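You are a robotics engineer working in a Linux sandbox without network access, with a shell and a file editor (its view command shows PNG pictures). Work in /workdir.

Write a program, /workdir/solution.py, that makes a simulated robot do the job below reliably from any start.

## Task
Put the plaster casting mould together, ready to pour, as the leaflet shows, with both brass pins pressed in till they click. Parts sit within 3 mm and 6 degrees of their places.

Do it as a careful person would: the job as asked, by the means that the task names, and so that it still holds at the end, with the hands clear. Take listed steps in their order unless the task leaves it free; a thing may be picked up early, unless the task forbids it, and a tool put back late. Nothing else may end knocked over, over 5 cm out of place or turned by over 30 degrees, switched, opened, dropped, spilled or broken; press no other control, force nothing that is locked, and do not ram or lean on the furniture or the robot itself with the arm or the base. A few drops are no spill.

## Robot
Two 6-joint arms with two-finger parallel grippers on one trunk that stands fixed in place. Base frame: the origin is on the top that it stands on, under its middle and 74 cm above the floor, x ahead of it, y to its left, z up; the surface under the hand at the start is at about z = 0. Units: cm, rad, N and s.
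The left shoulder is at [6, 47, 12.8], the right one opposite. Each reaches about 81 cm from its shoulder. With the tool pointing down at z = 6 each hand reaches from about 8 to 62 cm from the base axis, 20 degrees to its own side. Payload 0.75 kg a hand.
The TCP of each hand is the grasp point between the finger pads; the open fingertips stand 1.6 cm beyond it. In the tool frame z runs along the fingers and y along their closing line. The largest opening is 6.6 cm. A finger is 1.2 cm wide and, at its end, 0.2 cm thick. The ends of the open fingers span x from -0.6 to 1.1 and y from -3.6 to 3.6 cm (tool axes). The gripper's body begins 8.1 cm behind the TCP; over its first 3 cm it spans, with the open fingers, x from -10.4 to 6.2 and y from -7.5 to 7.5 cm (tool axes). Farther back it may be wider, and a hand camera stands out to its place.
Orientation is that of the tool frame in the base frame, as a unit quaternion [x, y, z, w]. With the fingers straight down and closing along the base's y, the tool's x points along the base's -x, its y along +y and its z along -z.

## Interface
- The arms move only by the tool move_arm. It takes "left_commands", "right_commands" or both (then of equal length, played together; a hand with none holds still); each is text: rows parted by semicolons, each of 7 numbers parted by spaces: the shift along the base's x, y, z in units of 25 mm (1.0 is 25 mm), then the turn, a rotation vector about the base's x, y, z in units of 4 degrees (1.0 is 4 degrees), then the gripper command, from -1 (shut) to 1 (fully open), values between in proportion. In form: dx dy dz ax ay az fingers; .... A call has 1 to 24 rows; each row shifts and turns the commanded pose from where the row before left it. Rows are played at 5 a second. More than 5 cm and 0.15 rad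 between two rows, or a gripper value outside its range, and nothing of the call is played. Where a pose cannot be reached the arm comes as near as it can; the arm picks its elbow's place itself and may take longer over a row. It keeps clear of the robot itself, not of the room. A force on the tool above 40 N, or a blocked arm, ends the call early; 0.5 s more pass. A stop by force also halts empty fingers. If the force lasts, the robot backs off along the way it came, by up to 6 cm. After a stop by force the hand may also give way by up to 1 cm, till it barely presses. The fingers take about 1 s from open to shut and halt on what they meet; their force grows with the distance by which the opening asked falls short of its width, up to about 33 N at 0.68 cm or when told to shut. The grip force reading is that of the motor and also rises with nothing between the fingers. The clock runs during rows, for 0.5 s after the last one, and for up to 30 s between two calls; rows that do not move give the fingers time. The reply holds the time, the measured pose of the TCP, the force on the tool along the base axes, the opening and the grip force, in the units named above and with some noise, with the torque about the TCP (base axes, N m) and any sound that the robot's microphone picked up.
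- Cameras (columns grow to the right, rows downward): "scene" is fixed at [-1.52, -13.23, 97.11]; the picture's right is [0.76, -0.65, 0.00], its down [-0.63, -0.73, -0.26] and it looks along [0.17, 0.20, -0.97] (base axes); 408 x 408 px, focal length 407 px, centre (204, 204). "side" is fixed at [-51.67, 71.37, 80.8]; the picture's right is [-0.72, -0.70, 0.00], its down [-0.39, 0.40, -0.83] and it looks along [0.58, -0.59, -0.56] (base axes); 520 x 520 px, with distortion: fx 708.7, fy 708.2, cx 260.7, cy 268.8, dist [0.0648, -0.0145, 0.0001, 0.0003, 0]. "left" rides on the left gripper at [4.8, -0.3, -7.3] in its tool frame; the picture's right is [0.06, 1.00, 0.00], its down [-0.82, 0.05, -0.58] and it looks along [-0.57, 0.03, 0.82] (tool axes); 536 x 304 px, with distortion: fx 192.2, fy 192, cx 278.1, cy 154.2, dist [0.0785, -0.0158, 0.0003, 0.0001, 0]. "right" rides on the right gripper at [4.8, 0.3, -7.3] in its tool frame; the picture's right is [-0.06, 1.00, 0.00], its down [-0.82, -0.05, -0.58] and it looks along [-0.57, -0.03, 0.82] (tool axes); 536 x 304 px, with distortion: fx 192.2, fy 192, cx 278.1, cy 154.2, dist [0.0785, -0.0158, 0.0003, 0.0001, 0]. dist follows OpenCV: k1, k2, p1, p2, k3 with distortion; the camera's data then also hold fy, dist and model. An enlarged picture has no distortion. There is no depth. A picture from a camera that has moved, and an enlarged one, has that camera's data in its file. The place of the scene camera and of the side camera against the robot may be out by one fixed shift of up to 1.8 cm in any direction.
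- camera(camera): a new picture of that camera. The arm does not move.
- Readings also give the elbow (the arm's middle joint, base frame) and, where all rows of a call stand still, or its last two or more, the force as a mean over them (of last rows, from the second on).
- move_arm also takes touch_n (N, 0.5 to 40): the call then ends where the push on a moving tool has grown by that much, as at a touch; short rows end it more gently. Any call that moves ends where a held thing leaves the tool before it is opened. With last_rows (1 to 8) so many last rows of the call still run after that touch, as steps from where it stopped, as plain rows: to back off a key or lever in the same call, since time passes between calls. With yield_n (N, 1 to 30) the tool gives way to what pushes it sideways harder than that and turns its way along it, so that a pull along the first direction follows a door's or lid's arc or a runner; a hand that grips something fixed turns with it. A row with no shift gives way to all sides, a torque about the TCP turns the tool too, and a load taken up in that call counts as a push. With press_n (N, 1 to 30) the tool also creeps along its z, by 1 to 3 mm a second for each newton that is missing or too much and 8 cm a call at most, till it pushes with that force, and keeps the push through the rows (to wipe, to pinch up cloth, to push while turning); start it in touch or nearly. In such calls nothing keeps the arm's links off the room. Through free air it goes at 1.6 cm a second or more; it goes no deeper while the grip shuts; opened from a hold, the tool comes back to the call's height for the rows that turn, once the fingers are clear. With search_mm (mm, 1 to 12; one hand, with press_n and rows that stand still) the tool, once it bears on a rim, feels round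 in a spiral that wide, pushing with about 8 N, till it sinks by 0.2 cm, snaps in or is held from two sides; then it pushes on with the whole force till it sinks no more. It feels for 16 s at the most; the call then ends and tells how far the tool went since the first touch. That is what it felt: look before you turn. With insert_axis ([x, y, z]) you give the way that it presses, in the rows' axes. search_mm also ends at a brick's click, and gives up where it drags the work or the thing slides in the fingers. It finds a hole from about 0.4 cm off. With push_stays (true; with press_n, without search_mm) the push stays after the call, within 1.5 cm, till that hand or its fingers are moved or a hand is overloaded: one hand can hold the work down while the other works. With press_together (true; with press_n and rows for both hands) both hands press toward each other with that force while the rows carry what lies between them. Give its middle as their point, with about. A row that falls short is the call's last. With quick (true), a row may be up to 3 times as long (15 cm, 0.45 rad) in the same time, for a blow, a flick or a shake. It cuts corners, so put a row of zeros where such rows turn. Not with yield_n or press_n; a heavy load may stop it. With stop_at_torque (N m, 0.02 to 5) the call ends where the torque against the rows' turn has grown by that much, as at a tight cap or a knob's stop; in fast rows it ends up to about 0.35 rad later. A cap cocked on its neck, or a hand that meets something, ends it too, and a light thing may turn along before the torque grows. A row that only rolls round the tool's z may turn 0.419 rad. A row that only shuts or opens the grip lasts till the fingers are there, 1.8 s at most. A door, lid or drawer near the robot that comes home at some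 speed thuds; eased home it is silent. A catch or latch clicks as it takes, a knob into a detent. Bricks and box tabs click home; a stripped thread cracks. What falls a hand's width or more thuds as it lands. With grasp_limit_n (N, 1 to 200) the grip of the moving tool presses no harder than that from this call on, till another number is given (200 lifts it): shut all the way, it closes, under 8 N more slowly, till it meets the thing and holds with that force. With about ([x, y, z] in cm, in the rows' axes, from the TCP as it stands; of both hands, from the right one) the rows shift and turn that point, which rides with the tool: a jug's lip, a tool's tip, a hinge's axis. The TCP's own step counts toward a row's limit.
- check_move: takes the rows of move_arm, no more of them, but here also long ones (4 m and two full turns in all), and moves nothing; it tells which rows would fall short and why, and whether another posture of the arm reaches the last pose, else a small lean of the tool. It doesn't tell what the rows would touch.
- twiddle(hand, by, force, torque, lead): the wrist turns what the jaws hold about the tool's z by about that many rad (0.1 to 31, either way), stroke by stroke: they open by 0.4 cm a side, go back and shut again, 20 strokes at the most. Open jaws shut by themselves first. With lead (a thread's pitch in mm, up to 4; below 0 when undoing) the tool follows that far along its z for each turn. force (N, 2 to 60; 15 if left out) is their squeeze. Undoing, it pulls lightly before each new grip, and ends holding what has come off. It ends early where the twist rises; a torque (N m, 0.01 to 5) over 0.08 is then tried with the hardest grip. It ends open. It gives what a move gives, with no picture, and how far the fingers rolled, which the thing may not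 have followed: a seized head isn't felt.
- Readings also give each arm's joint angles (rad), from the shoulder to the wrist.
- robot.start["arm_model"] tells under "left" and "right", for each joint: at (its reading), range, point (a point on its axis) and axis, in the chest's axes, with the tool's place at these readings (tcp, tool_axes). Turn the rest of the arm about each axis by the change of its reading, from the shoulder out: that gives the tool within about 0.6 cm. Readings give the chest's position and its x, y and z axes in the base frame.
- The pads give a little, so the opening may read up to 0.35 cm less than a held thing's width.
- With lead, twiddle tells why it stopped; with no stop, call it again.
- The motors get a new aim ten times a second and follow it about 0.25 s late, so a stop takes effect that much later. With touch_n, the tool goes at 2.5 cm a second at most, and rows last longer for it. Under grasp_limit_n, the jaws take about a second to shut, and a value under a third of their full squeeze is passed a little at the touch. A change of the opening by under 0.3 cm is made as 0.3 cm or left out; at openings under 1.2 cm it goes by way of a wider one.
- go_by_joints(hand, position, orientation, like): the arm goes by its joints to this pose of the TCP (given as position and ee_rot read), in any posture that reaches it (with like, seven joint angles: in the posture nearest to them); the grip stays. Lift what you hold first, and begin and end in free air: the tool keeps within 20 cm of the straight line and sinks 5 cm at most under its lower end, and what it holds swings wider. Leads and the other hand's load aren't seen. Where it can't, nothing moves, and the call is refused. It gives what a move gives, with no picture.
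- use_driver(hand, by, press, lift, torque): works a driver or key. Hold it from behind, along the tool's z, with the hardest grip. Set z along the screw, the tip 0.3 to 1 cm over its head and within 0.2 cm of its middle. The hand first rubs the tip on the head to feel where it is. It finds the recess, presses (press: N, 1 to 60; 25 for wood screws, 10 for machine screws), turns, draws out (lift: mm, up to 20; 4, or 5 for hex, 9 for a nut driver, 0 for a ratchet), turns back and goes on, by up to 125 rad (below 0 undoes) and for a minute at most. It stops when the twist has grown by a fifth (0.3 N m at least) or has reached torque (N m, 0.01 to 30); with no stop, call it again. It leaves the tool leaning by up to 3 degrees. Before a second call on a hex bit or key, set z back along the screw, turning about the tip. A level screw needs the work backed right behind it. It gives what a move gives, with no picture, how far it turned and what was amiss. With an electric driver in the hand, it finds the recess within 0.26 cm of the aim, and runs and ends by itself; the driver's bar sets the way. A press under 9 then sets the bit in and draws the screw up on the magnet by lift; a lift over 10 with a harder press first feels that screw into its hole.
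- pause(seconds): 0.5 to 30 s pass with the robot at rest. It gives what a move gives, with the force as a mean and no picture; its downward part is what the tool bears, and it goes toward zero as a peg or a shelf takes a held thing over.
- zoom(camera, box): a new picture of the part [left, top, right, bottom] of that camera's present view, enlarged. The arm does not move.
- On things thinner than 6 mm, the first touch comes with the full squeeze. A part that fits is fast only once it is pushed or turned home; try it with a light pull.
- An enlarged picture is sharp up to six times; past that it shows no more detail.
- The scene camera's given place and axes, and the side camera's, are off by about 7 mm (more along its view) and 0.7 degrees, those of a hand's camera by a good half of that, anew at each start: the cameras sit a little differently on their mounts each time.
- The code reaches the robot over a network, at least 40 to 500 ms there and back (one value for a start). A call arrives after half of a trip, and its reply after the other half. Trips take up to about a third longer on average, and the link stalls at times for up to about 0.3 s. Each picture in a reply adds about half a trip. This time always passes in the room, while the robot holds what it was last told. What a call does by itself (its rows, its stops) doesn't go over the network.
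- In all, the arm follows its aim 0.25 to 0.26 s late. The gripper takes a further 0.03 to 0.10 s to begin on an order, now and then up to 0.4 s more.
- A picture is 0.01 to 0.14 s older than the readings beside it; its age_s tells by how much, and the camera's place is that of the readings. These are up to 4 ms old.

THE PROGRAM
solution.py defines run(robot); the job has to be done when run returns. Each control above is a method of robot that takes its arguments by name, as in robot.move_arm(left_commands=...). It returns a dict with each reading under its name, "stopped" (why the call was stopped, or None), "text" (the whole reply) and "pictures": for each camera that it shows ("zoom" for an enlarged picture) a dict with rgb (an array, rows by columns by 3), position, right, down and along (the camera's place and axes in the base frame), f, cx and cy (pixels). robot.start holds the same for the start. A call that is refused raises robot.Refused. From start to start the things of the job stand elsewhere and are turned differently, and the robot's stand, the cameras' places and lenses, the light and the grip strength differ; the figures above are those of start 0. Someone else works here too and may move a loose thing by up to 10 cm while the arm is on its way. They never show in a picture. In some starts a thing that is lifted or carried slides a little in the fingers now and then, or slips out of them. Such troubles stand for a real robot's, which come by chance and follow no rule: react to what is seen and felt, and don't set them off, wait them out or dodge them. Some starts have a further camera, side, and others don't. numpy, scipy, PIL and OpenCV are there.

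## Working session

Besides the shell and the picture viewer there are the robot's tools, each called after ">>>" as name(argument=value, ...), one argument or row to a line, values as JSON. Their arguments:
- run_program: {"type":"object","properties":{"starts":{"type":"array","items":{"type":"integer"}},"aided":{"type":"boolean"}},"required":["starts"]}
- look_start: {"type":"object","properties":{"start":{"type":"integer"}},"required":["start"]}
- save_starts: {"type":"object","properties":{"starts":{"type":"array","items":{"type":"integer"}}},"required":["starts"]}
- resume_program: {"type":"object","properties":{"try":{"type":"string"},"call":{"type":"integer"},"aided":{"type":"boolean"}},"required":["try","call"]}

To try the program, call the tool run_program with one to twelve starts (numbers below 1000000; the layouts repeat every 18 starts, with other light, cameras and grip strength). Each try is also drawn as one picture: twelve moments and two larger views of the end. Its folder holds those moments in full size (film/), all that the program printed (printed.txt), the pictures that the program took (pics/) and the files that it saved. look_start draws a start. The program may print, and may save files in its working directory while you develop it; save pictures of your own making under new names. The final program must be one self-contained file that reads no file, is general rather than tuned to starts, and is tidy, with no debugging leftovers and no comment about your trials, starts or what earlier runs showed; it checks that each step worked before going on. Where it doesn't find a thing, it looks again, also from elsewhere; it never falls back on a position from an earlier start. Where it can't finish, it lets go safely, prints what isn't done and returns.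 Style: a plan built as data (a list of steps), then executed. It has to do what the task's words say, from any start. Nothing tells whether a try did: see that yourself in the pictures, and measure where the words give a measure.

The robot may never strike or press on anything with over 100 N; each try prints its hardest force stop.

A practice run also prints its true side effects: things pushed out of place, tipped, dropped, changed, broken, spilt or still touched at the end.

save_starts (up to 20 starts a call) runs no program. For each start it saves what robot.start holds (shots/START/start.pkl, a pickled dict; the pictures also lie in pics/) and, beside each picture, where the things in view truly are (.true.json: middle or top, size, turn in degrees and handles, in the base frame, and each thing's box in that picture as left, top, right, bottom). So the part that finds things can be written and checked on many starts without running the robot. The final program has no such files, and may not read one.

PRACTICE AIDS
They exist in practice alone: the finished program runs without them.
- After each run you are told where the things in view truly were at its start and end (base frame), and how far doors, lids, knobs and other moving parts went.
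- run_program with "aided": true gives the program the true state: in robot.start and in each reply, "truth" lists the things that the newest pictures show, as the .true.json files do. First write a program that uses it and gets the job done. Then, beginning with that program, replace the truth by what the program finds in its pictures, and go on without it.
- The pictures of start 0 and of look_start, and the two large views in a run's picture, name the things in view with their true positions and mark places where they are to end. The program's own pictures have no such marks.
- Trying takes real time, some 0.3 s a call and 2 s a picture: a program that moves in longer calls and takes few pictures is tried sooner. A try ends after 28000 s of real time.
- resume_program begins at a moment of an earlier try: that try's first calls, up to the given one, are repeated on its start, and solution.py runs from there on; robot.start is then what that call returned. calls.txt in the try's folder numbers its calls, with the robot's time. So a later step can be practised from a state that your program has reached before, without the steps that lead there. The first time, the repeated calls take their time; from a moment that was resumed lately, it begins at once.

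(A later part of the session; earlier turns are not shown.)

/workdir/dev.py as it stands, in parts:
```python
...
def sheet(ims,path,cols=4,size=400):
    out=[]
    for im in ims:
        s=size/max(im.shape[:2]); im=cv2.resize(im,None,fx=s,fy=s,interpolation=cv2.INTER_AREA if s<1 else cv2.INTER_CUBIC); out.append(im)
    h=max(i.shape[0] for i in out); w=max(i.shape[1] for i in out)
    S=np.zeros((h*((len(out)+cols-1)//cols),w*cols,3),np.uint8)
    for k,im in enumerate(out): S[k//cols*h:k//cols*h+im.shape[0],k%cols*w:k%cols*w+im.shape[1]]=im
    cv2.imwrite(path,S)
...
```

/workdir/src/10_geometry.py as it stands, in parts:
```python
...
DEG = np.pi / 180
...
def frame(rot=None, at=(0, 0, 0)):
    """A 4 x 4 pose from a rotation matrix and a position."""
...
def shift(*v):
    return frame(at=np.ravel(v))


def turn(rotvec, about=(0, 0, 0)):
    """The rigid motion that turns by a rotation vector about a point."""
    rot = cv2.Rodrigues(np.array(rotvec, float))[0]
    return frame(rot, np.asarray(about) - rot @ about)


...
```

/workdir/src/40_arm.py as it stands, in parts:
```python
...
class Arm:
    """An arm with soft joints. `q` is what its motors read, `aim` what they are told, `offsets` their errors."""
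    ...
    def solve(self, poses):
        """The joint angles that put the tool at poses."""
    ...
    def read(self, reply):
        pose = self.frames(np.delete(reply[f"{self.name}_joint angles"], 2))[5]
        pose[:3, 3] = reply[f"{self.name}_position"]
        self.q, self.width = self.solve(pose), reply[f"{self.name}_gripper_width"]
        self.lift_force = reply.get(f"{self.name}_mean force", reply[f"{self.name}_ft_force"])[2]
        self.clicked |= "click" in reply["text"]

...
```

```bash
cd /workdir; cut -c1-170 runs/013_start3/log.txt | grep -v " None \| False " | awk 'NR<=175' | grep -v "o[0-9]* \(left\|right\) \(half\|clamp\|collar\|funnel\|board\)" | head -130
```

```text
  10   26.5 > survey
  10   26.5   > park right
  10   26.5   > park left
  20   26.5   identify foot [15.9 -1.5  0.8] 0.86
  20   26.5   o1 scene foot True q0.86 seen1.00 d0 mm [-0.1 -0.   0.2] deg [ 0. -0. -0.] sd [0.4 0.1 1.2]
  20   26.5   adopt foot@[14.6 -1.5  2.6] tilt 0
  20   26.5   identify board [17.6 -1.5  0.8] 0.69
  20   26.5   o2 scene board True q0.69 seen0.73 d0 mm [ 0. -0. -0.] deg [ 0. -0.  0.] sd [0.1 0.1 0.3]
  20   26.5   adopt board@[18.7 -1.   1.9] tilt 0
  20   26.5   identify leaflet [47.3  5.3  0.8] 0.87
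  20   26.5   o3 scene leaflet True q0.87 seen1.00 d0 mm [-0.1 -0.   0.1] deg [-0. -0. -0.] sd [0.4 0.2 0.4]
  20   26.5   adopt leaflet@[45.1  2.5 13.4] tilt 0
  20   26.5   identify funnel [ 26.9 -26.4   0.8] 0.93
  20   26.5   o4 scene funnel True q0.95 seen0.98 d0 mm [-0.2  0.1  0.3] deg [ 0.   0.8 -0.2] sd [2.3 1.  5. ]
  20   26.5   adopt funnel@[ 26.6 -26.5   3.4] tilt 2
  20   26.5   identify half [12.4 25.8  0.8] 0.65
  20   26.5   o5 scene half True q0.64 seen0.98 d0 mm [ 0.1  0.1 -0.3] deg [-0.   0.1 -0. ] sd [1.1 1.3 3.4]
  20   26.5   adopt half@[12.1 25.9  6.2] tilt 0
  20   26.5   identify half [  7.8 -27.7   0.8] 0.68
  20   26.5   o6 scene half True q0.69 seen1.00 d0 mm [-0.6  0.6  0.6] deg [0.1 0.1 0.1] sd [0.6 0.5 2.3]
  20   26.5   adopt half@[  7.6 -27.5   6.2] tilt 1
  20   26.5   identify collar [ 11.5 -12.4   0.8] 0.60
  21   26.5   identify collar [ 11.5 -12.4   0.8] 0.54
  21   26.5   identify collar [  5.8 -12.5   0.8] 0.43
  22   26.5   identify collar [  5.8 -12.5   0.8] 0.46
  22   26.5   identify collar [ 14.4 -12.4   0.8] 0.62
  23   26.5   identify collar [ 14.4 -12.4   0.8] 0.60
  23   26.5   o7 scene collar True q0.52 seen1.00 d0 mm [-1.9 -0.1  0.9] deg [ 0.1  0.  -0.2] sd [2.6 0.3 8.5]
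  23   26.5   adopt collar@[ 13.4 -12.3   3.8] tilt 90
  23   26.5   identify clamp [25.6 24.6  0.8] 0.79
  23   26.5   o8 scene clamp True q0.80 seen0.82 d1 mm [ 1.8  1.5 -4.5] deg [-0.7  1.6  0.4] sd [3.5 2.9 7.7]
  23   26.5   adopt clamp@[25.2 24.4  3. ] tilt 0
  23   26.5   identify clamp [26.7 32.8  0.8] 0.76
  23   26.5   o9 scene clamp True q0.79 seen1.00 d1 mm [ 1.5  2.8 -7. ] deg [-0.6  1.2  0.3] sd [3.4 3.3 7.3]
  23   26.5   adopt clamp@[26.8 32.9  2. ] tilt 1
  23   26.5   identify pin [ 13.1 -16.8   0.8] 0.79
  23   26.5   o10 scene pin True q0.48 seen0.80 d0 mm [2.2 0.6 0.9] deg [-0.   0.  -0.3] sd [8.4 1.  9.2]
  23   26.5   adopt pin@[ 13.4 -16.8   1.7] tilt 90
  23   26.5   identify pin [ 10.6 -13.1   0.8] 0.77
  23   26.5   o11 scene pin True q0.65 seen0.26 d0 mm [ 0.8 -0.  -3.6] deg [ 0.1  0.  -0.1] sd [2.6 0.7 9. ]
  23   26.5   adopt pin@[ 10.4 -13.1   1.7] tilt 90
  23   26.5 > calibrate left
  23   26.5   > travel left P([20.8 -0.  19.9] z[-0.6  -0.22 -0.77] x[-0.72 -0.26  0.64])
  23   26.5     > park right
  25   50.2   jaws 6.60 -> 6.59
  26   50.2   o12 fingers 0.93 w6.59 [-1.5  0.3  7.2] offsets [0. 0. 0. 0. 0. 0.]
  26   50.2   o13 left foot True q0.87 seen1.00 d8 mm [29.7 21.2  0.9] deg [ 2.9  0.5 -0.5] sd [0.2 0.2 0.6]
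  26   50.2   o14 left foot True q0.87 seen1.00 d1 mm [ 0.   0.2 -0.3] deg [ 0.1  0.1 -0. ] sd [0.2 0.2 0.4]
  26   50.2   o17 left pin True q0.69 seen0.51 d1 mm [-4.3  0.1  0.2] deg [-0.2  0.  -0.2] sd [0.8 0.6 0.6]
  26   50.2   > travel left P([16.3  4.7 16.9] z[-0.11 -0.63 -0.77] x[-0.13 -0.75  0.64])
  26   50.2     > park right
  28   55.9   jaws 3.50 -> 3.51
  29   55.9   o18 fingers 0.87 w3.51 [ 0.  -0.1  0.2] offsets [ 14.   0.  -0.   9. -51. -22.]
  29   55.9   o19 left foot True q0.87 seen0.92 d3 mm [ 0.1 -0.3  2.1] deg [-0.6  0.1 -0.1] sd [0.2 0.2 0.3]
  29   55.9   o20 left foot True q0.87 seen0.92 d0 mm [-0.1  0.   0. ] deg [-0.2 -0.  -0. ] sd [0.2 0.1 0.3]
  29   55.9   > travel left P([21.9 -0.1 14.8] z[-0.32 -0.12 -0.94] x[ 0.88  0.32 -0.34])
  29   55.9     > park right
  32   67.8   jaws 1.50 -> 1.52
  33   67.8   o22 fingers 0.88 w1.52 [ 0.2  0.1 -0. ] offsets [  8.  -1.   4.  10. -43. -30.]
  33   67.8   o23 left foot True q0.80 seen0.95 d5 mm [-1.8 -1.3  0.8] deg [-0.2  0.2  0.1] sd [0.2 0.1 0.3]
  33   67.8   o24 left foot True q0.80 seen0.95 d0 mm [-0.1 -0.1  0. ] deg [ 0.1 -0.1  0.1] sd [0.1 0.1 0.3]
  33   67.8   > travel left P([16.3  3.4 13.3] z[-0.06 -0.34 -0.94] x[ 0.16  0.93 -0.34])
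  33   67.8     > park right
  35   74.7   jaws 5.00 -> 5.0
  36   74.7   o26 fingers 0.85 w5.00 [0.  0.1 0. ] offsets [  2.   2.   0.   9. -40. -39.]
  36   74.7   o27 left foot True q0.85 seen0.97 d11 mm [ 1.1 -1.6  0.1] deg [ 0.1 -0.2  0.1] sd [0.1 0.1 0.2]
  36   74.7   o28 left foot True q0.85 seen0.97 d2 mm [ 0.2 -0.3 -0.2] deg [ 0.2 -0.1  0. ] sd [0.1 0.1 0.2]
  36   74.7 > calibrate right
  36   74.7   > travel right P([ 16.7 -12.9  19.3] z[-0.06  0.34 -0.94] x[ 0.16 -0.93 -0.34])
  36   74.7     > park left
  39   86.9   jaws 6.60 -> 6.59
  40   86.9   o31 fingers 0.89 w6.59 [0.7 2.  3.6] offsets [0. 0. 0. 0. 0. 0.]
  40   86.9   o32 right foot True q0.81 seen1.00 d3 mm [-9.6  9.6  8.5] deg [2.3 0.9 1.3] sd [0.2 0.3 0.5]
  40   86.9   o33 right foot True q0.83 seen1.00 d1 mm [ 0.2  0.3 -0.1] deg [ 0.1 -0.   0. ] sd [0.2 0.3 0.4]
  40   86.9   o36 right pin True q0.83 seen0.28 d0 mm [-0. -0.  0.] deg [ 0.1 -0.   0.3] sd [0.5 0.8 0.6]
  40   86.9   > travel right P([23.6 -2.6 16.2] z[-0.64  0.   -0.77] x[-0.77  0.    0.64])
  40   86.9     > park left
  42   94.4   jaws 3.50 -> 3.51
  43   94.4   o37 fingers 0.96 w3.51 [0.1 0.  0.1] offsets [ -3.   8.  -4. -38.  16.  31.]
  43   94.4   o38 right foot True q0.80 seen0.93 d5 mm [ 1.5 -2.4 -0.2] deg [0.3 0.4 0.2] sd [0.2 0.2 0.4]
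  43   94.4   o39 right foot True q0.80 seen0.93 d0 mm [ 0.1 -0.2  0. ] deg [ 0.1  0.1 -0. ] sd [0.2 0.2 0.3]
  43   94.4   o42 right pin True q0.75 seen0.52 d0 mm [-0.2 -0.3  0.2] deg [-0.2 -0.  -0.1] sd [0.5 0.5 0.6]
  43   94.4   > travel right P([20.9 -0.5 15. ] z[-0.32 -0.12 -0.94] x[ 0.88  0.32 -0.34])
  43   94.4     > park left
  46  105.6   jaws 1.50 -> 1.52
  47  105.6   o43 fingers 0.89 w1.52 [ 0.2 -0.1 -0.1] offsets [  9.  -1.   7. -43.   7.  50.]
  47  105.6   o44 right foot True q0.83 seen0.97 d7 mm [-1.4  1.   0.7] deg [-0.  -0.1 -0.1] sd [0.1 0.1 0.2]
  47  105.6   o45 right foot True q0.83 seen0.97 d1 mm [-0.2  0.1  0.1] deg [-0.1 -0.2 -0. ] sd [0.1 0.1 0.2]
  47  105.6   > travel right P([15.4 -5.8 14.2] z[-0.06  0.34 -0.94] x[-0.16  0.93  0.34])
  47  105.6     > park left
  51  120.1   jaws 5.00 -> 5.0
  52  120.1   o48 fingers 0.96 w5.00 [0.1 0.1 0.1] offsets [  6.   1.   7. -42.   8.  46.]
  52  120.1   o49 right foot True q0.89 seen0.95 d2 mm [ 0.  -1.4 -0.7] deg [-0.1  0.  -0. ] sd [0.1 0.2 0.3]
  52  120.1   o50 right foot True q0.90 seen0.95 d0 mm [ 0.  -0.1 -0. ] deg [ 0.1  0.  -0. ] sd [0.1 0.1 0.2]
  52  120.1   o53 right pin True q0.74 seen0.48 d0 mm [ 0.1  0.  -0. ] deg [ 0.   0.  -0.2] sd [0.5 0.5 0.5]
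  52  120.1   o54 right pin True q0.86 seen0.36 d1 mm [ 0.5  0.3 -0.1] deg [ 0.1 -0.1  0.3] sd [0.4 0.6 0.5]
  52  120.1 > do first pin
  52  120.1   > pick pin@[ 15.7 -16.6   1.7] T(cost 10.5 right lean 70 w1.2 to foot[15.   2.7  2. ])
  52  120.1     > travel right P([ 16.9 -20.1   7.3] z[-0.21  0.36 -0.91] x[0.18 0.93 0.33])
  52  120.1       > park left
  54  126.7     jaws 6.60 -> 6.59
  55  126.7     o55 fingers 0.97 w6.59 [0.2 0.1 0.1] offsets [  5.   4.   1. -42.  11.  44.]
  55  126.7     o56 right pin True q0.86 seen1.00 d1 mm [ 0.4 -0.2 -0.4] deg [-0.2 -0.1 -0. ] sd [0.2 0.2 0.6]
  55  126.7     o59 right pin True q0.74 seen0.36 d0 mm [-0.  -0.2 -0.1] deg [ 0.1 -0.1  0.1] sd [0.4 0.3 0.5]
  56  129.0     jaws 2.10 -> 2.15
  57  130.7     settle 1 calls miss mm [-0.1 -0.5  1. ] 0.5deg
  58  130.7     o60 right pin True q0.89 seen1.00 d1 mm [-0.1 -0.4 -0.4] deg [-0.2 -0.1  0.1] sd [0.2 0.2 0.5]
  60  133.1     settle 2 calls miss mm [ 0.2  0.2 -0.1] 0.3deg
  63  136.6     settle 3 calls miss mm [0.8 0.7 3.3] 0.4deg
  64  138.2     jaws 0.00 -> 1.04
  66  140.6     o61 right pin True q0.90 seen1.00 d6 mm [ 4.2  0.7 -0.4] deg [-0.4  0.3 -0.6] sd [0.2 0.2 0.6]
  66  140.6   > put right G(foot[15.03  2.68  1.97])
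  66  140.6     > travel right P([16.2  2.   9.5] z[-0.81  0.46 -0.36] x[ 0.31 -0.18 -0.93])
  66  140.6       > park left
  70  152.3     o62 right pin True q0.83 seen1.00 d0 mm [ 0.3 -0.1 -0.2] deg [0.1 0.2 0.5] sd [0.5 0.4 0.2]
  70  152.3     o63 right foot True q0.85 seen0.21 d2 mm [0.9 0.4 0.5] deg [ 0.  -0.2  0.1] sd [0.4 0.2 0.1]
  71  152.3     o64 scene pin True q0.76 seen0.80 d5 mm [ 1.4 -1.1  0.1] deg [-0.2 -0.3  0.4] sd [0.2 0.1 0.6]
  71  152.3     o65 scene foot True q0.91 seen0.95 d5 mm [-0.3  0.3 -0.4] deg [ 0.   0.3 -0.1] sd [0.1 0.1 0.3]
  72  152.3     o66 side pin True q0.82 seen0.90 d1 mm [-3.1 -0.6 -7. ] deg [-0.3 -0.3 -0.3] sd [4.  4.6 6.3]
  72  152.3     o67 side foot True q0.81 seen0.98 d1 mm [ 0.   0.7 -0.7] deg [ 0.1 -0.2  0. ] sd [0.4 0.4 0.7]
  78  159.8     settle 6 calls miss mm [-0.1  0.5 -0.2] 0.3deg
  79  159.8     o68 right pin True q0.83 seen1.00 d0 mm [-0.2  0.3 -0. ] deg [0.5 0.3 0.7] sd [0.5 0.4 0.2]
  79  159.8     o69 right foot True q0.76 seen0.26 d3 mm [ 0.5 -0.3  0.3] deg [-0.1 -0.1  0.1] sd [0.1 0.2 0. ]
  86  168.1     settle 7 calls miss mm [0.8 0.2 1. ] 0.2deg
  86  168.1     > lower right 1.80
  87  169.3       step miss mm [0.2 0.4 2.7] tip z 7.04 F [-3. -4.  1.] w 1.04 
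  88  170.4       step miss mm [-0.   0.6  3.4] tip z 6.86 F [-3. -5.  1.] w 1.04 
  89  171.6       step miss mm [0.3 0.4 3.8] tip z 6.65 F [-3. -4.  1.] w 1.04 
  90  172.7       step miss mm [0.5 1.3 5.8] tip z 6.60 F [-4. -6.  4.] w 1.04 
  91  173.9       step miss mm [0.6 1.3 8.2] tip z 6.59 F [-4. -8.  6.] w 1.04 
```

View /workdir/runs/013_start3/film.png

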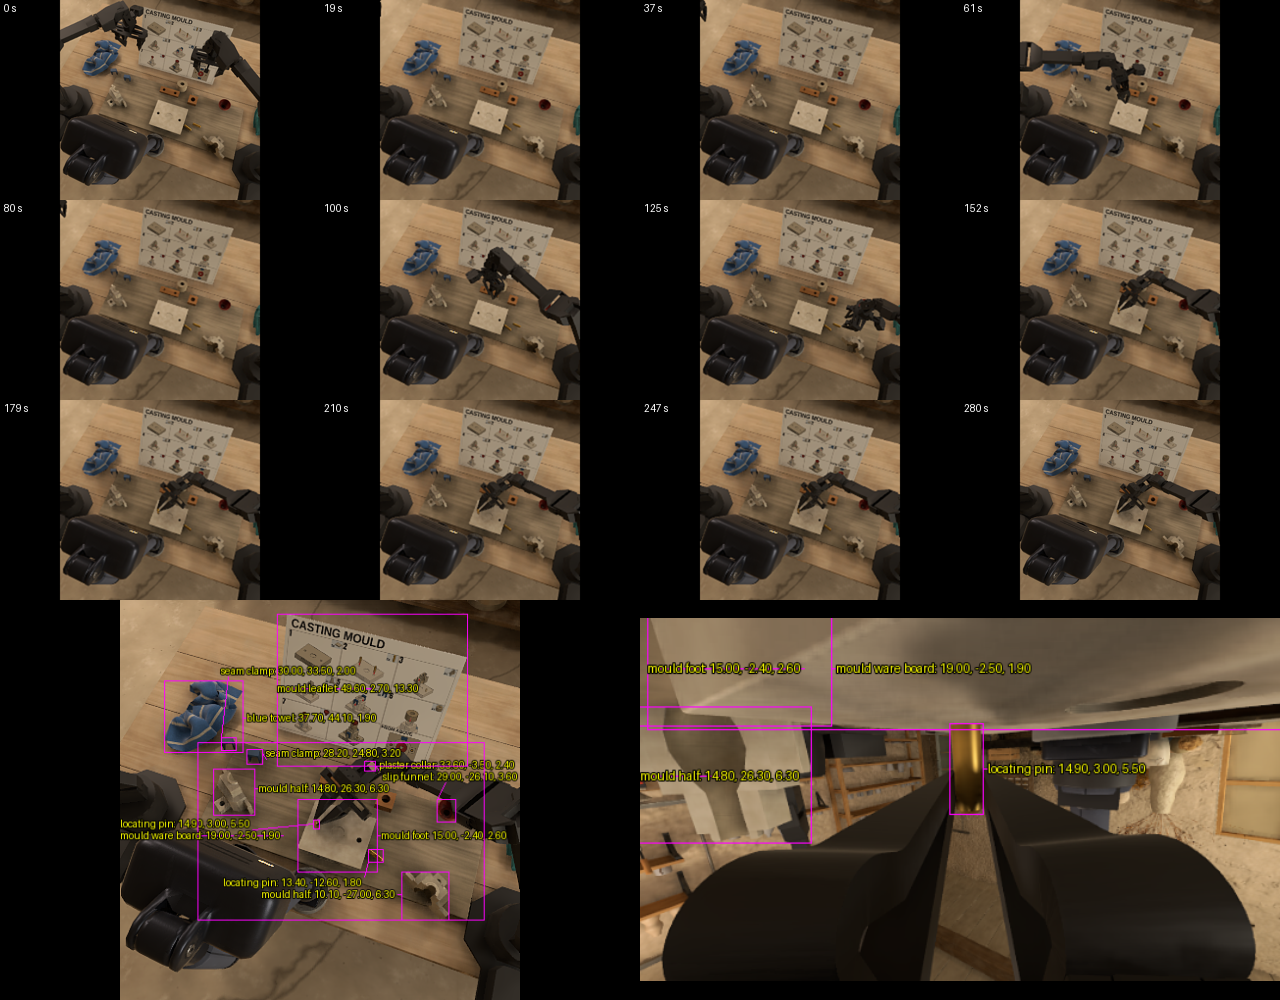

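```bash
cd /workdir; cut -c1-150 runs/013_start3/log.txt | awk '$1>=91 && $1<=184' | grep -v "left\|settle" | head -60; grep -n "collar" runs/013_start3/log.txt | cut -c1-120| tail -8; cat > sh.py <<'E'
import sys,glob,cv2
from dev import sheet
d=glob.glob(f'/workdir/runs/{sys.argv[1]}*')[0]
ims=[]
for a in sys.argv[2:]:
    lo,hi=(a.split('-')+[a])[:2]
    for k in range(int(lo),int(hi)+1): ims+= [cv2.imread(f) for f in glob.glob(f'{d}/o{k:04d}_*')]
sheet(ims,'/workdir/w/m0.png',min(4,len(ims)),400)
E
python3 sh.py 013_start3 7 55 56 60 61 62 63 64 66 68 69 70
```

```text
  91  173.9       step miss mm [0.6 1.3 8.2] tip z 6.59 F [-4. -8.  6.] w 1.04 
  91  173.9     < lower 0.43
 100  183.8     o70 right pin True q0.84 seen1.00 d0 mm [-0.3  0.2 -0. ] deg [0.4 0.6 0.5] sd [0.5 0.4 0.2]
 100  183.8     o71 right foot True q0.79 seen0.28 d0 mm [-0.1 -0.1  0. ] deg [-0.  -0.   0.1] sd [0.1 0.2 0. ]
 107  192.1     > lower right 1.80
 108  193.2       step miss mm [0.6 0.5 2.5] tip z 7.04 F [-3. -5.  0.] w 1.04 
 109  194.4       step miss mm [0.9 0.9 4.7] tip z 7.02 F [-2. -4.  1.] w 1.04 
 110  195.6       step miss mm [0.9 1.2 4.9] tip z 6.78 F [-2. -5.  1.] w 1.04 
 111  196.7       step miss mm [0.6 1.3 5.2] tip z 6.56 F [-2. -4.  2.] w 1.04 
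 112  197.9       step miss mm [0.9 2.2 7.8] tip z 6.58 F [-3. -5.  4.] w 1.04 
 112  197.9     < lower 0.47
 118  204.3     o72 right pin True q0.84 seen1.00 d0 mm [-0.1  0.1  0. ] deg [0.2 0.5 0.9] sd [0.5 0.4 0.2]
 118  204.3     o73 right foot True q0.83 seen0.25 d1 mm [-0.2 -0.1 -0.1] deg [-0.1 -0.   0.2] sd [0.1 0.2 0.1]
 125  212.6     > lower right 1.80
 126  213.7       step miss mm [-0.2 -0.1  2.1] tip z 6.99 F [ 1. -0.  2.] w 1.04 
 127  214.9       step miss mm [ 0.1 -0.2  2.4] tip z 6.77 F [ 1. -0.  2.] w 1.04 
 128  216.1       step miss mm [-0.4 -0.5  1.8] tip z 6.46 F [-0. -1.  2.] w 1.04 
 129  217.2       step miss mm [-0.7 -0.3  3.9] tip z 6.42 F [-1. -2.  4.] w 1.04 
 130  218.4       step miss mm [-1.4 -0.1  4.8] tip z 6.26 F [ 0. -3.  4.] w 1.04 
 131  219.5       step miss mm [-1.2  0.   5.7] tip z 6.10 F [-1. -4.  6.] w 1.04 
 132  220.7       step miss mm [-1.5  0.1  7.6] tip z 6.04 F [-1. -5.  7.] w 1.04 
 132  220.7     < lower 0.99
 141  230.6     o74 right pin True q0.80 seen1.00 d0 mm [-0.1 -0.1  0.1] deg [-0.4 -0.1 -0.2] sd [0.5 0.4 0.2]
 141  230.6     o75 right foot True q0.77 seen0.30 d1 mm [ 0.   0.2 -0.1] deg [0.1 0.  0.1] sd [0.1 0.2 0. ]
 148  238.8     > lower right 1.80
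 149  240.0       step miss mm [0.1 0.8 3.2] tip z 6.92 F [-2. -4.  0.] w 1.04 
 150  241.2       step miss mm [0.2 1.  5.8] tip z 6.93 F [-2. -5.  1.] w 1.04 
 151  242.3       step miss mm [0.4 1.7 6.2] tip z 6.72 F [-3. -5.  2.] w 1.04 
 151  242.3     < lower 0.13
 154  245.2     o76 right pin True q0.80 seen1.00 d0 mm [ 0.  -0.1 -0.1] deg [-0.2 -0.1 -0.2] sd [0.5 0.4 0.2]
 154  245.2     o77 right foot True q0.82 seen0.26 d0 mm [ 0.1 -0.1  0. ] deg [-0.  -0.   0.1] sd [0.1 0.2 0.1]
 161  253.6     > lower right 1.80
 162  254.7       step miss mm [ 0.1 -0.1  2. ] tip z 7.13 F [1. 2. 1.] w 1.04 
 163  255.9       step miss mm [0.3 0.1 2.9] tip z 6.98 F [1. 1. 2.] w 1.04 
 164  257.0       step miss mm [0.3 0.1 3.5] tip z 6.78 F [1. 1. 2.] w 1.04 
 165  258.2       step miss mm [0.3 0.1 3.7] tip z 6.55 F [1. 1. 2.] w 1.04 
 166  259.4       step miss mm [0.4 0.5 6.2] tip z 6.55 F [ 0. -0.  5.] w 1.04 
 166  259.4     < lower 0.63
 170  263.4     o78 right pin True q0.81 seen1.00 d0 mm [ 0.  -0.1 -0. ] deg [-0.1  0.1 -0.1] sd [0.5 0.4 0.2]
 170  263.4     o79 right foot True q0.80 seen0.26 d1 mm [0.2 0.1 0.1] deg [-0.   0.   0.1] sd [0.1 0.2 0. ]
 177  271.7     > lower right 1.80
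 178  272.9       step miss mm [ 0.1 -0.5 -0.4] tip z 6.50 F [0. 1. 1.] w 1.04 
 179  274.1       step miss mm [ 0.8 -0.4  0.2] tip z 6.32 F [-1. -1.  2.] w 1.04 
 180  275.2       step miss mm [ 0.8 -0.1  1.9] tip z 6.23 F [-2. -1.  3.] w 1.04 
 181  276.4       step miss mm [ 0.9 -0.   2.8] tip z 6.08 F [-2. -3.  5.] w 1.04 
 182  277.5       step miss mm [ 0.9 -0.   5. ] tip z 6.05 F [-1. -2.  5.] w 1.04 
 183  278.7       step miss mm [0.8 0.3 6.9] tip z 5.98 F [-1. -4.  8.] w 1.04 
 183  278.7     < lower 0.81
 184  280.4     TROUBLE the pin does not go in
 184  280.4 Traceback (most recent call last):
 184  280.4 END foot@[15.  -2.7  2.6] 
 184  280.4 END board@[19.  -2.8  1.7] 
 184  280.4 END leaflet@[47.5  2.1 13.4] 
 184  280.4 END funnel@[ 28.8 -26.5   3.5] 
 184  280.4 END half@[15.1 26.1  6.2] 
 184  280.4 END half@[  9.9 -27.2   6.3] 
 184  280.4 END collar@[ 16.  -12.1   3.8] 
 184  280.4 END clamp@[28.4 24.4  3.1] 
 184  280.4 END clamp@[30.1 32.9  2.1] 
 184  280.4 END pin@[15.   2.8  5.5] [2.84 0.03 2.47]
70:  33   67.8   o25 left collar False q0.02 seen0.77 d0 mm [ 0. -0.  0.] deg [ 0. -0. -0.] sd [0.7 0.5 0.6]
79:  36   74.7   o30 left collar False q0.09 seen0.87 d1 mm [-0.5  0.   0.1] deg [-0.   0.   0.1] sd [0.5 0.5 0.5]
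89:  40   86.9   o35 right collar False q0.04 seen1.00 d0 mm [-0.   0.1  0. ] deg [ 0.1  0.  -0.2] sd [0.5 0.5 0.6]
100:  43   94.4   o41 right collar False q0.06 seen0.98 d0 mm [ 0.2  0.1 -0.1] deg [-0.  -0.   0.1] sd [0.5 0.4 0.5]
111:  47  105.6   o47 right collar False q0.01 seen0.90 d0 mm [ 0.1  0.  -0.1] deg [-0. -0.  0.] sd [0.7 0.5 0.5]
121:  52  120.1   o52 right collar False q0.04 seen0.98 d0 mm [ 0.2  0.1 -0.1] deg [-0.  -0.   0.1] sd [0.5 0.5 0.5]
134:  55  126.7     o58 right collar False q0.06 seen0.48 d10 mm [ 2.3 -0.1 -0.5] deg [0.1 0.1 0.3] sd [0.4 0.3 0.5]
249: 184  280.4 END collar@[ 16.  -12.1   3.8] 
```

View /workdir/w/m0.png

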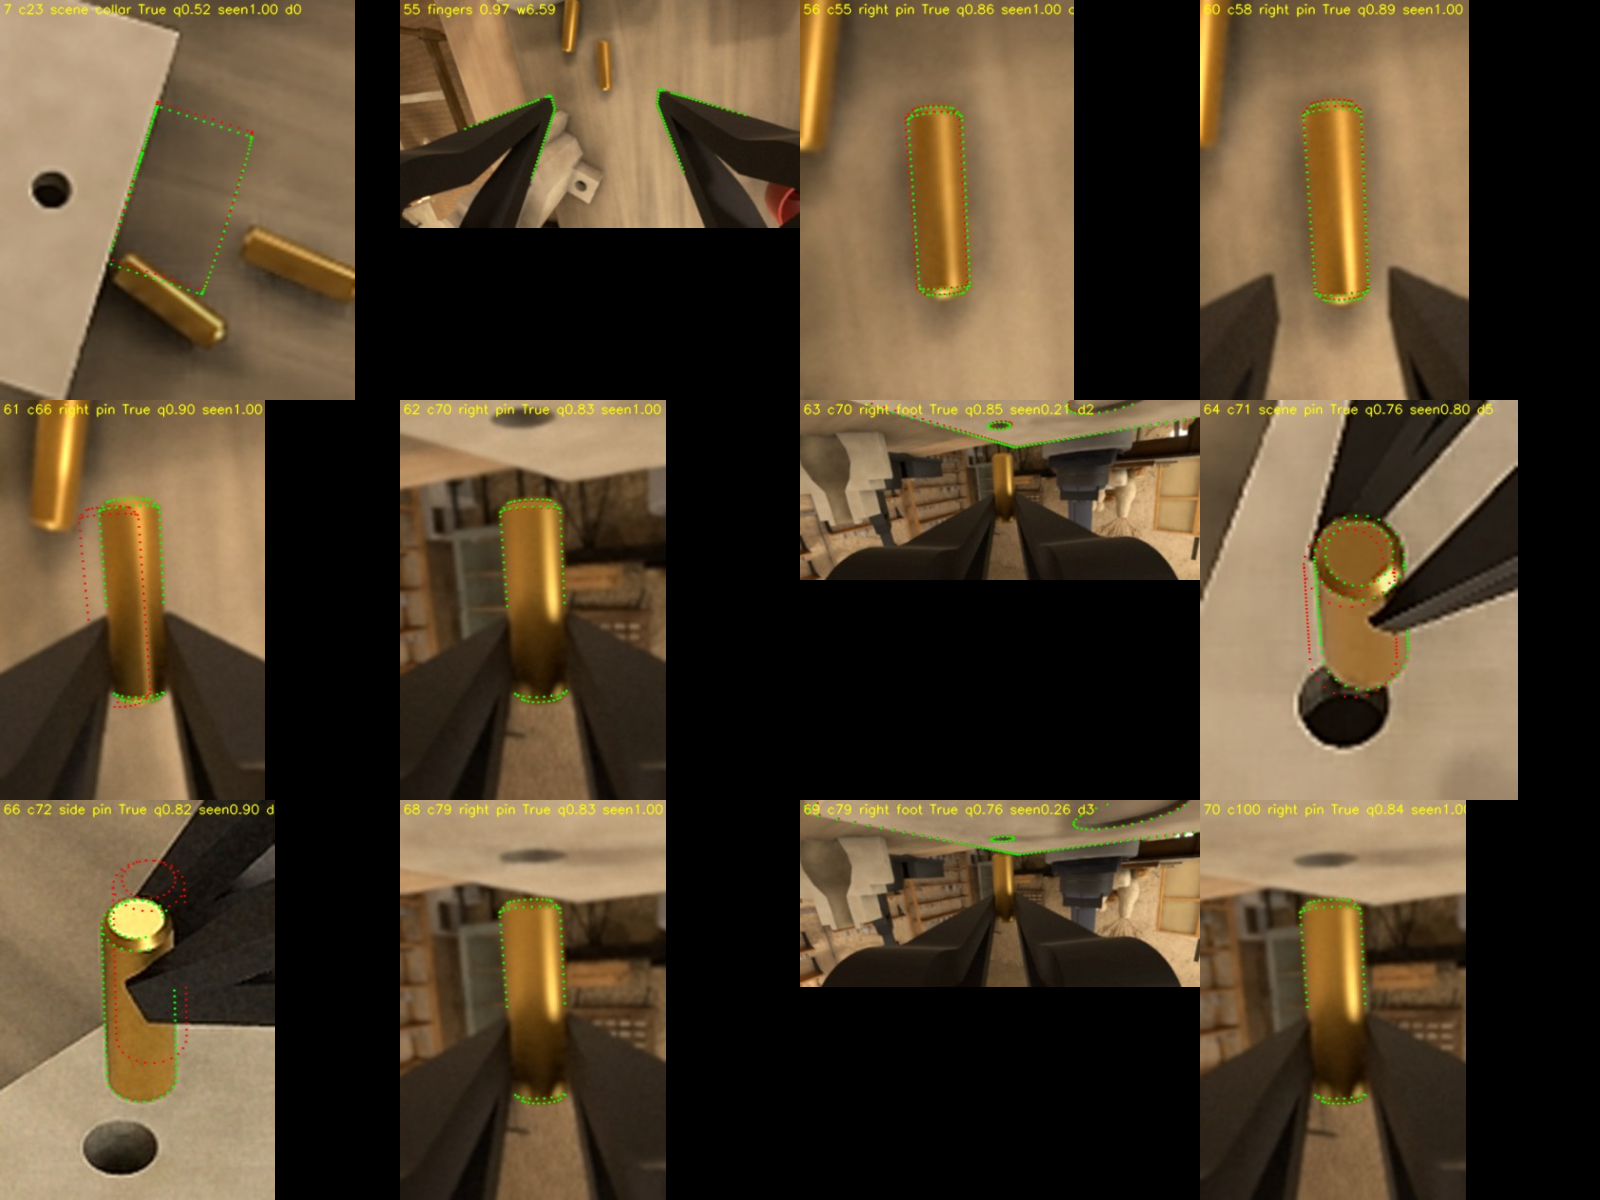

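```bash
cd /workdir; cat > rec.py <<'E'
from dev import *
def load(run):
    d=glob.glob(f'/workdir/runs/{run}*')[0]; R=pickle.load(open(d+'/rec.pkl','rb'))
    for n,k,r in R:
        for p in r['pictures'].values(): p['rgb']=cv2.imdecode(p['rgb'],1)
    return R
class Stub:
    def __init__(s,R): s.start=R[0][2]
def aims(R,hand):
    """replay commanded joint aims; returns {call:(aim,q,force)}"""
    a=Arm(Stub(R),hand); out={}; P=None
    for i,(n,k,r) in enumerate(R):
        if n=='go_by_joints' and k['hand']==hand: P=frame(Rotation.from_quat(k['orientation']).as_matrix(),k['position'])
        elif n=='move_arm' and hand+'_commands' in k:
            for row in k[hand+'_commands'].split(';'):
                v=np.array(row.split(),float); P=shift(v[:3]*2.5)@turn(v[3:6]*4*DEG,P[:3,3])@P
        else: continue
        a.read(r); out[i]=(a.solve(P),a.q.copy(),np.array(r.get(hand+'_mean force',r[hand+'_ft_force'])),P,a.pose)
    return out
if __name__=='__main__':
    R=load(sys.argv[1]); A=aims(R,sys.argv[2]); last=None
    for i,(aim,q,F,P,M) in A.items():
        if last is not None and int(sys.argv[3])<=i<=int(sys.argv[4]):
            print(i,'daim',np.round((aim-last[0])*1e3).astype(int),'dq',np.round((q-last[1])*1e3).astype(int),'lag',np.round((aim-q)*1e3).astype(int),'F',np.round(F).astype(int),'dcmd',np.round((P-last[2])[:3,3]*10,1),'dpos',np.round((M-last[3])[:3,3]*10,1))
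        last=(aim,q,P,M)
E
python3 rec.py 013 right 3 6; python3 rec.py 013 right 53 91
```

```text
3 daim [40 40 40 40 40 40] dq [31 21 37 35 39 38] lag [ 5 -3 -1  5  1  4] F [ 0 -1  2] dcmd [  0.7  24.  -25.5] dpos [ -2.9  21.3 -17.7]
4 daim [-80 -80 -80 -80 -80 -80] dq [-70 -63 -62 -75 -79 -72] lag [ -5 -20 -19   0   0  -4] F [ 1  0 -2] dcmd [ -4.7 -47.2  53.4] dpos [ -2.4 -43.4  41.4]
5 daim [80 80 80 80 80 80] dq [70 66 59 76 78 74] lag [ 5 -6  2  4  2  1] F [ 1 -1  2] dcmd [  4.7  47.2 -53.4] dpos [  3.5  43.2 -41.5]
53 daim [-365 -209  548  362 -118 -305] dq [-362 -227  542  367 -112 -310] lag [-1 -5  1  0 -6  5] F [0 1 3] dcmd [  23.1 -139.3  -77.1] dpos [  20.7 -138.4  -66.8]
54 daim [0 0 0 0 0 0] dq [-1  1  2 -3 -6  3] lag [ 0 -6  0  4  0  2] F [1 1 1] dcmd [0. 0. 0.] dpos [ 1.2 -0.5 -1. ]
56 daim [0 0 0 0 0 0] dq [ 1  0  1  3  3 -1] lag [ 0 -6 -1  0 -2  2] F [0 1 2] dcmd [0. 0. 0.] dpos [-1.   0.  -0.1]
57 daim [  60   79   33   46 -115  -28] dq [  53   70   39   46 -121  -31] lag [ 7  3 -7  1  3  5] F [1 0 3] dcmd [ -9.8   8.9 -28.9] dpos [ -7.6   7.2 -27.9]
59 daim [ 12  44 -24  16 -26 -11] dq [ 13  47 -11  15 -21  -5] lag [  7  -1 -20   1  -2  -2] F [-2 -4  1] dcmd [ 3.5 10.2 -5.8] dpos [ -0.6   5.3 -10.1]
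60 daim [  2 -21  28   5 -10  -8] dq [  2  -8  13   8 -14 -15] lag [  7 -14  -4  -1   2   5] F [ 3  4 -1] dcmd [-4.2 -5.9 -0.7] dpos [-0.9 -1.2 -0.5]
61 daim [ 17  53   3  30 -38 -20] dq [ 15  28   3  30 -34 -15] lag [ 9 12 -4 -1 -2  0] F [ 0 -6 14] dcmd [ -3.1   3.1 -15.2] dpos [-1.8  4.5 -7.4]
62 daim [ 2 12  0  0 -4 -5] dq [ 0  1 -2 -2  2  0] lag [11 22 -2  1 -8 -5] F [ -1 -10  22] dcmd [-0.6 -0.4 -3.6] dpos [ 0.1  0.1 -0.1]
63 daim [ 2 10  2  2 -6 -5] dq [-1  1  0  3 -1 -6] lag [ 14  32  -1  -1 -13  -4] F [ -2 -16  31] dcmd [-0.7 -0.6 -3.5] dpos [ 0.1  0.1 -0.2]
64 daim [0 0 0 0 0 0] dq [ -5   3   0   3 -16   0] lag [19 28  0 -4  3 -4] F [  0 -12  26] dcmd [0. 0. 0.] dpos [ 4.1  1.  -0.8]
65 daim [   0 -122  -73 -114  136  149] dq [  16  -80  -51 -120  133  148] lag [  3 -14 -21   3   6  -3] F [ 0 -1 -5] dcmd [ 3.3  6.6 49.4] dpos [-6.7 -1.5 30.4]
67 daim [ -159   158  -151   367   397 -2543] dq [ -164   148  -154   360   403 -2536] lag [  8  -3 -18  10   0 -10] F [-3 -4  0] dcmd [-9.  28.2 37.2] dpos [-7.3 28.9 41.1]
68 daim [  134   611  -689   323   265 -1954] dq [  138   613  -701   323   261 -1964] lag [ 4 -4 -6 10  5  0] F [2 1 2] dcmd [ 14.9 169.1  -6. ] dpos [ 17.7 173.4  -5.3]
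69 daim [0 0 0 0 0 0] dq [0 0 0 0 0 0] lag [ 4 -5 -6 10  5  0] F [1 0 2] dcmd [0. 0. 0.] dpos [ 0.   0.  -0.2]
73 daim [  4  14  15  23 -14 -26] dq [  4  13  15  22 -13 -26] lag [ 5 -3 -6 11  5  0] F [1 1 2] dcmd [-2.4  1.8 -8.2] dpos [-2.2  1.4 -7.8]
74 daim [  3   0 -19   0  -4   8] dq [  2   5 -10   1  -1   6] lag [  6  -9 -16  11   2   2] F [-4 -6  1] dcmd [1.5 4.5 4.3] dpos [ 0.3  2.2 -0.2]
75 daim [  1 -19  25  -1  -3  -9] dq [  0   0  15   4  -3 -11] lag [  7 -28  -5   6   2   3] F [ 4  5 -2] dcmd [-3.  -4.1  2.6] dpos [-1.5 -2.  -3.2]
76 daim [  1  -5 -24  -9   0  13] dq [  1   1 -15  -8   3  16] lag [  6 -34 -14   5  -1   0] F [-1 -1 -4] dcmd [2.6 3.7 7.2] dpos [0.9 1.7 2.5]
77 daim [  0  -6  26   7  -3 -15] dq [ 0 -6  8  0  0 -8] lag [  6 -34   3  12  -4  -7] F [ 5  6 -3] dcmd [-2.5 -3.6 -2.9] dpos [-0.9 -1.5  0.7]
78 daim [ 0  0  0  3 -3 -1] dq [ 1 -1  2  5 -6 -6] lag [  5 -33   1  10   0  -2] F [ 4  6 -3] dcmd [0.5 0.7 0.2] dpos [ 0.3  1.1 -0. ]
80 daim [-11  16  11  -1 -11   8] dq [  0   0  14   0 -11   2] lag [ -5 -17  -2  10   0   4] F [ 2  4 -1] dcmd [  4.9  -2.4 -11.6] dpos [-0.5 -1.5 -4.7]
81 daim [  0   0 -21  -6  -4   0] dq [-1 -1 -5 -1 -5  2] lag [ -5 -17 -17   6   2   1] F [-2 -3 -1] dcmd [3.2 3.8 3.8] dpos [1.8 1.4 0.7]
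82 daim [10  1 19  0  3 -9] dq [ 0  0  5 -2 -2 -6] lag [  5 -16  -2   8   6  -1] F [ 3  3 -1] dcmd [-7.7 -3.1 -4.8] dpos [-0.5 -0.9 -1.4]
83 daim [  1   1 -20   6   3  10] dq [ 0  0 -1  1  2  1] lag [  6 -15 -22  13   8   8] F [ 0 -2 -1] dcmd [2.  4.2 5.7] dpos [-0.1  0.   0.2]
84 daim [ 1  1 -2  1  2  3] dq [ 1  0 -8  2  6  7] lag [  5 -15 -16  13   4   4] F [-2 -4 -1] dcmd [-0.3  0.4  0.6] dpos [-0.3  1.2  2.8]
85 daim [ -1   0  23   0  -6 -10] dq [ 0  0 11  2 -3 -9] lag [  4 -14  -3  10   1   2] F [2 3 0] dcmd [-2.  -4.  -6.7] dpos [-1.2 -1.5 -2.7]
86 daim [-10   0 -22  -7  -1  11] dq [ -1   0 -11  -8   1  10] lag [ -5 -14 -15  11  -1   3] F [-3 -4  0] dcmd [7.9 2.7 4.2] dpos [1.9 1.  1.6]
87 daim [  0   5   1   5  -2 -11] dq [ 0  1 -1  2  0 -3] lag [ -4 -10 -13  14  -3  -5] F [-3 -4  1] dcmd [ 0.1  0.6 -1.9] dpos [0.2 0.4 0.2]
88 daim [ 0  5  1  1 -2 -5] dq [ 1  3  1  1 -2 -4] lag [ -5  -8 -13  14  -3  -7] F [-3 -5  1] dcmd [ 0.1  0.1 -2.6] dpos [-0.2  0.2 -1.8]
89 daim [ 0  5  0  1 -2 -5] dq [-1  5  0  1  1 -5] lag [ -4  -9 -13  13  -6  -7] F [-3 -4  1] dcmd [ 0.1  0.1 -2.6] dpos [ 0.4 -0.2 -2.2]
90 daim [ 0  5  0  1 -2 -5] dq [ 0  4 -2  5  0 -4] lag [ -4  -7 -10   9  -8  -8] F [-4 -6  4] dcmd [ 0.1  0.1 -2.6] dpos [ 0.3  0.8 -0.6]
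91 daim [ 0  5  0  1 -2 -5] dq [ 0  1  0  2  1 -2] lag [ -3  -4  -9   9 -11 -12] F [-4 -8  6] dcmd [ 0.1  0.1 -2.6] dpos [ 0.1  0.  -0.1]
```

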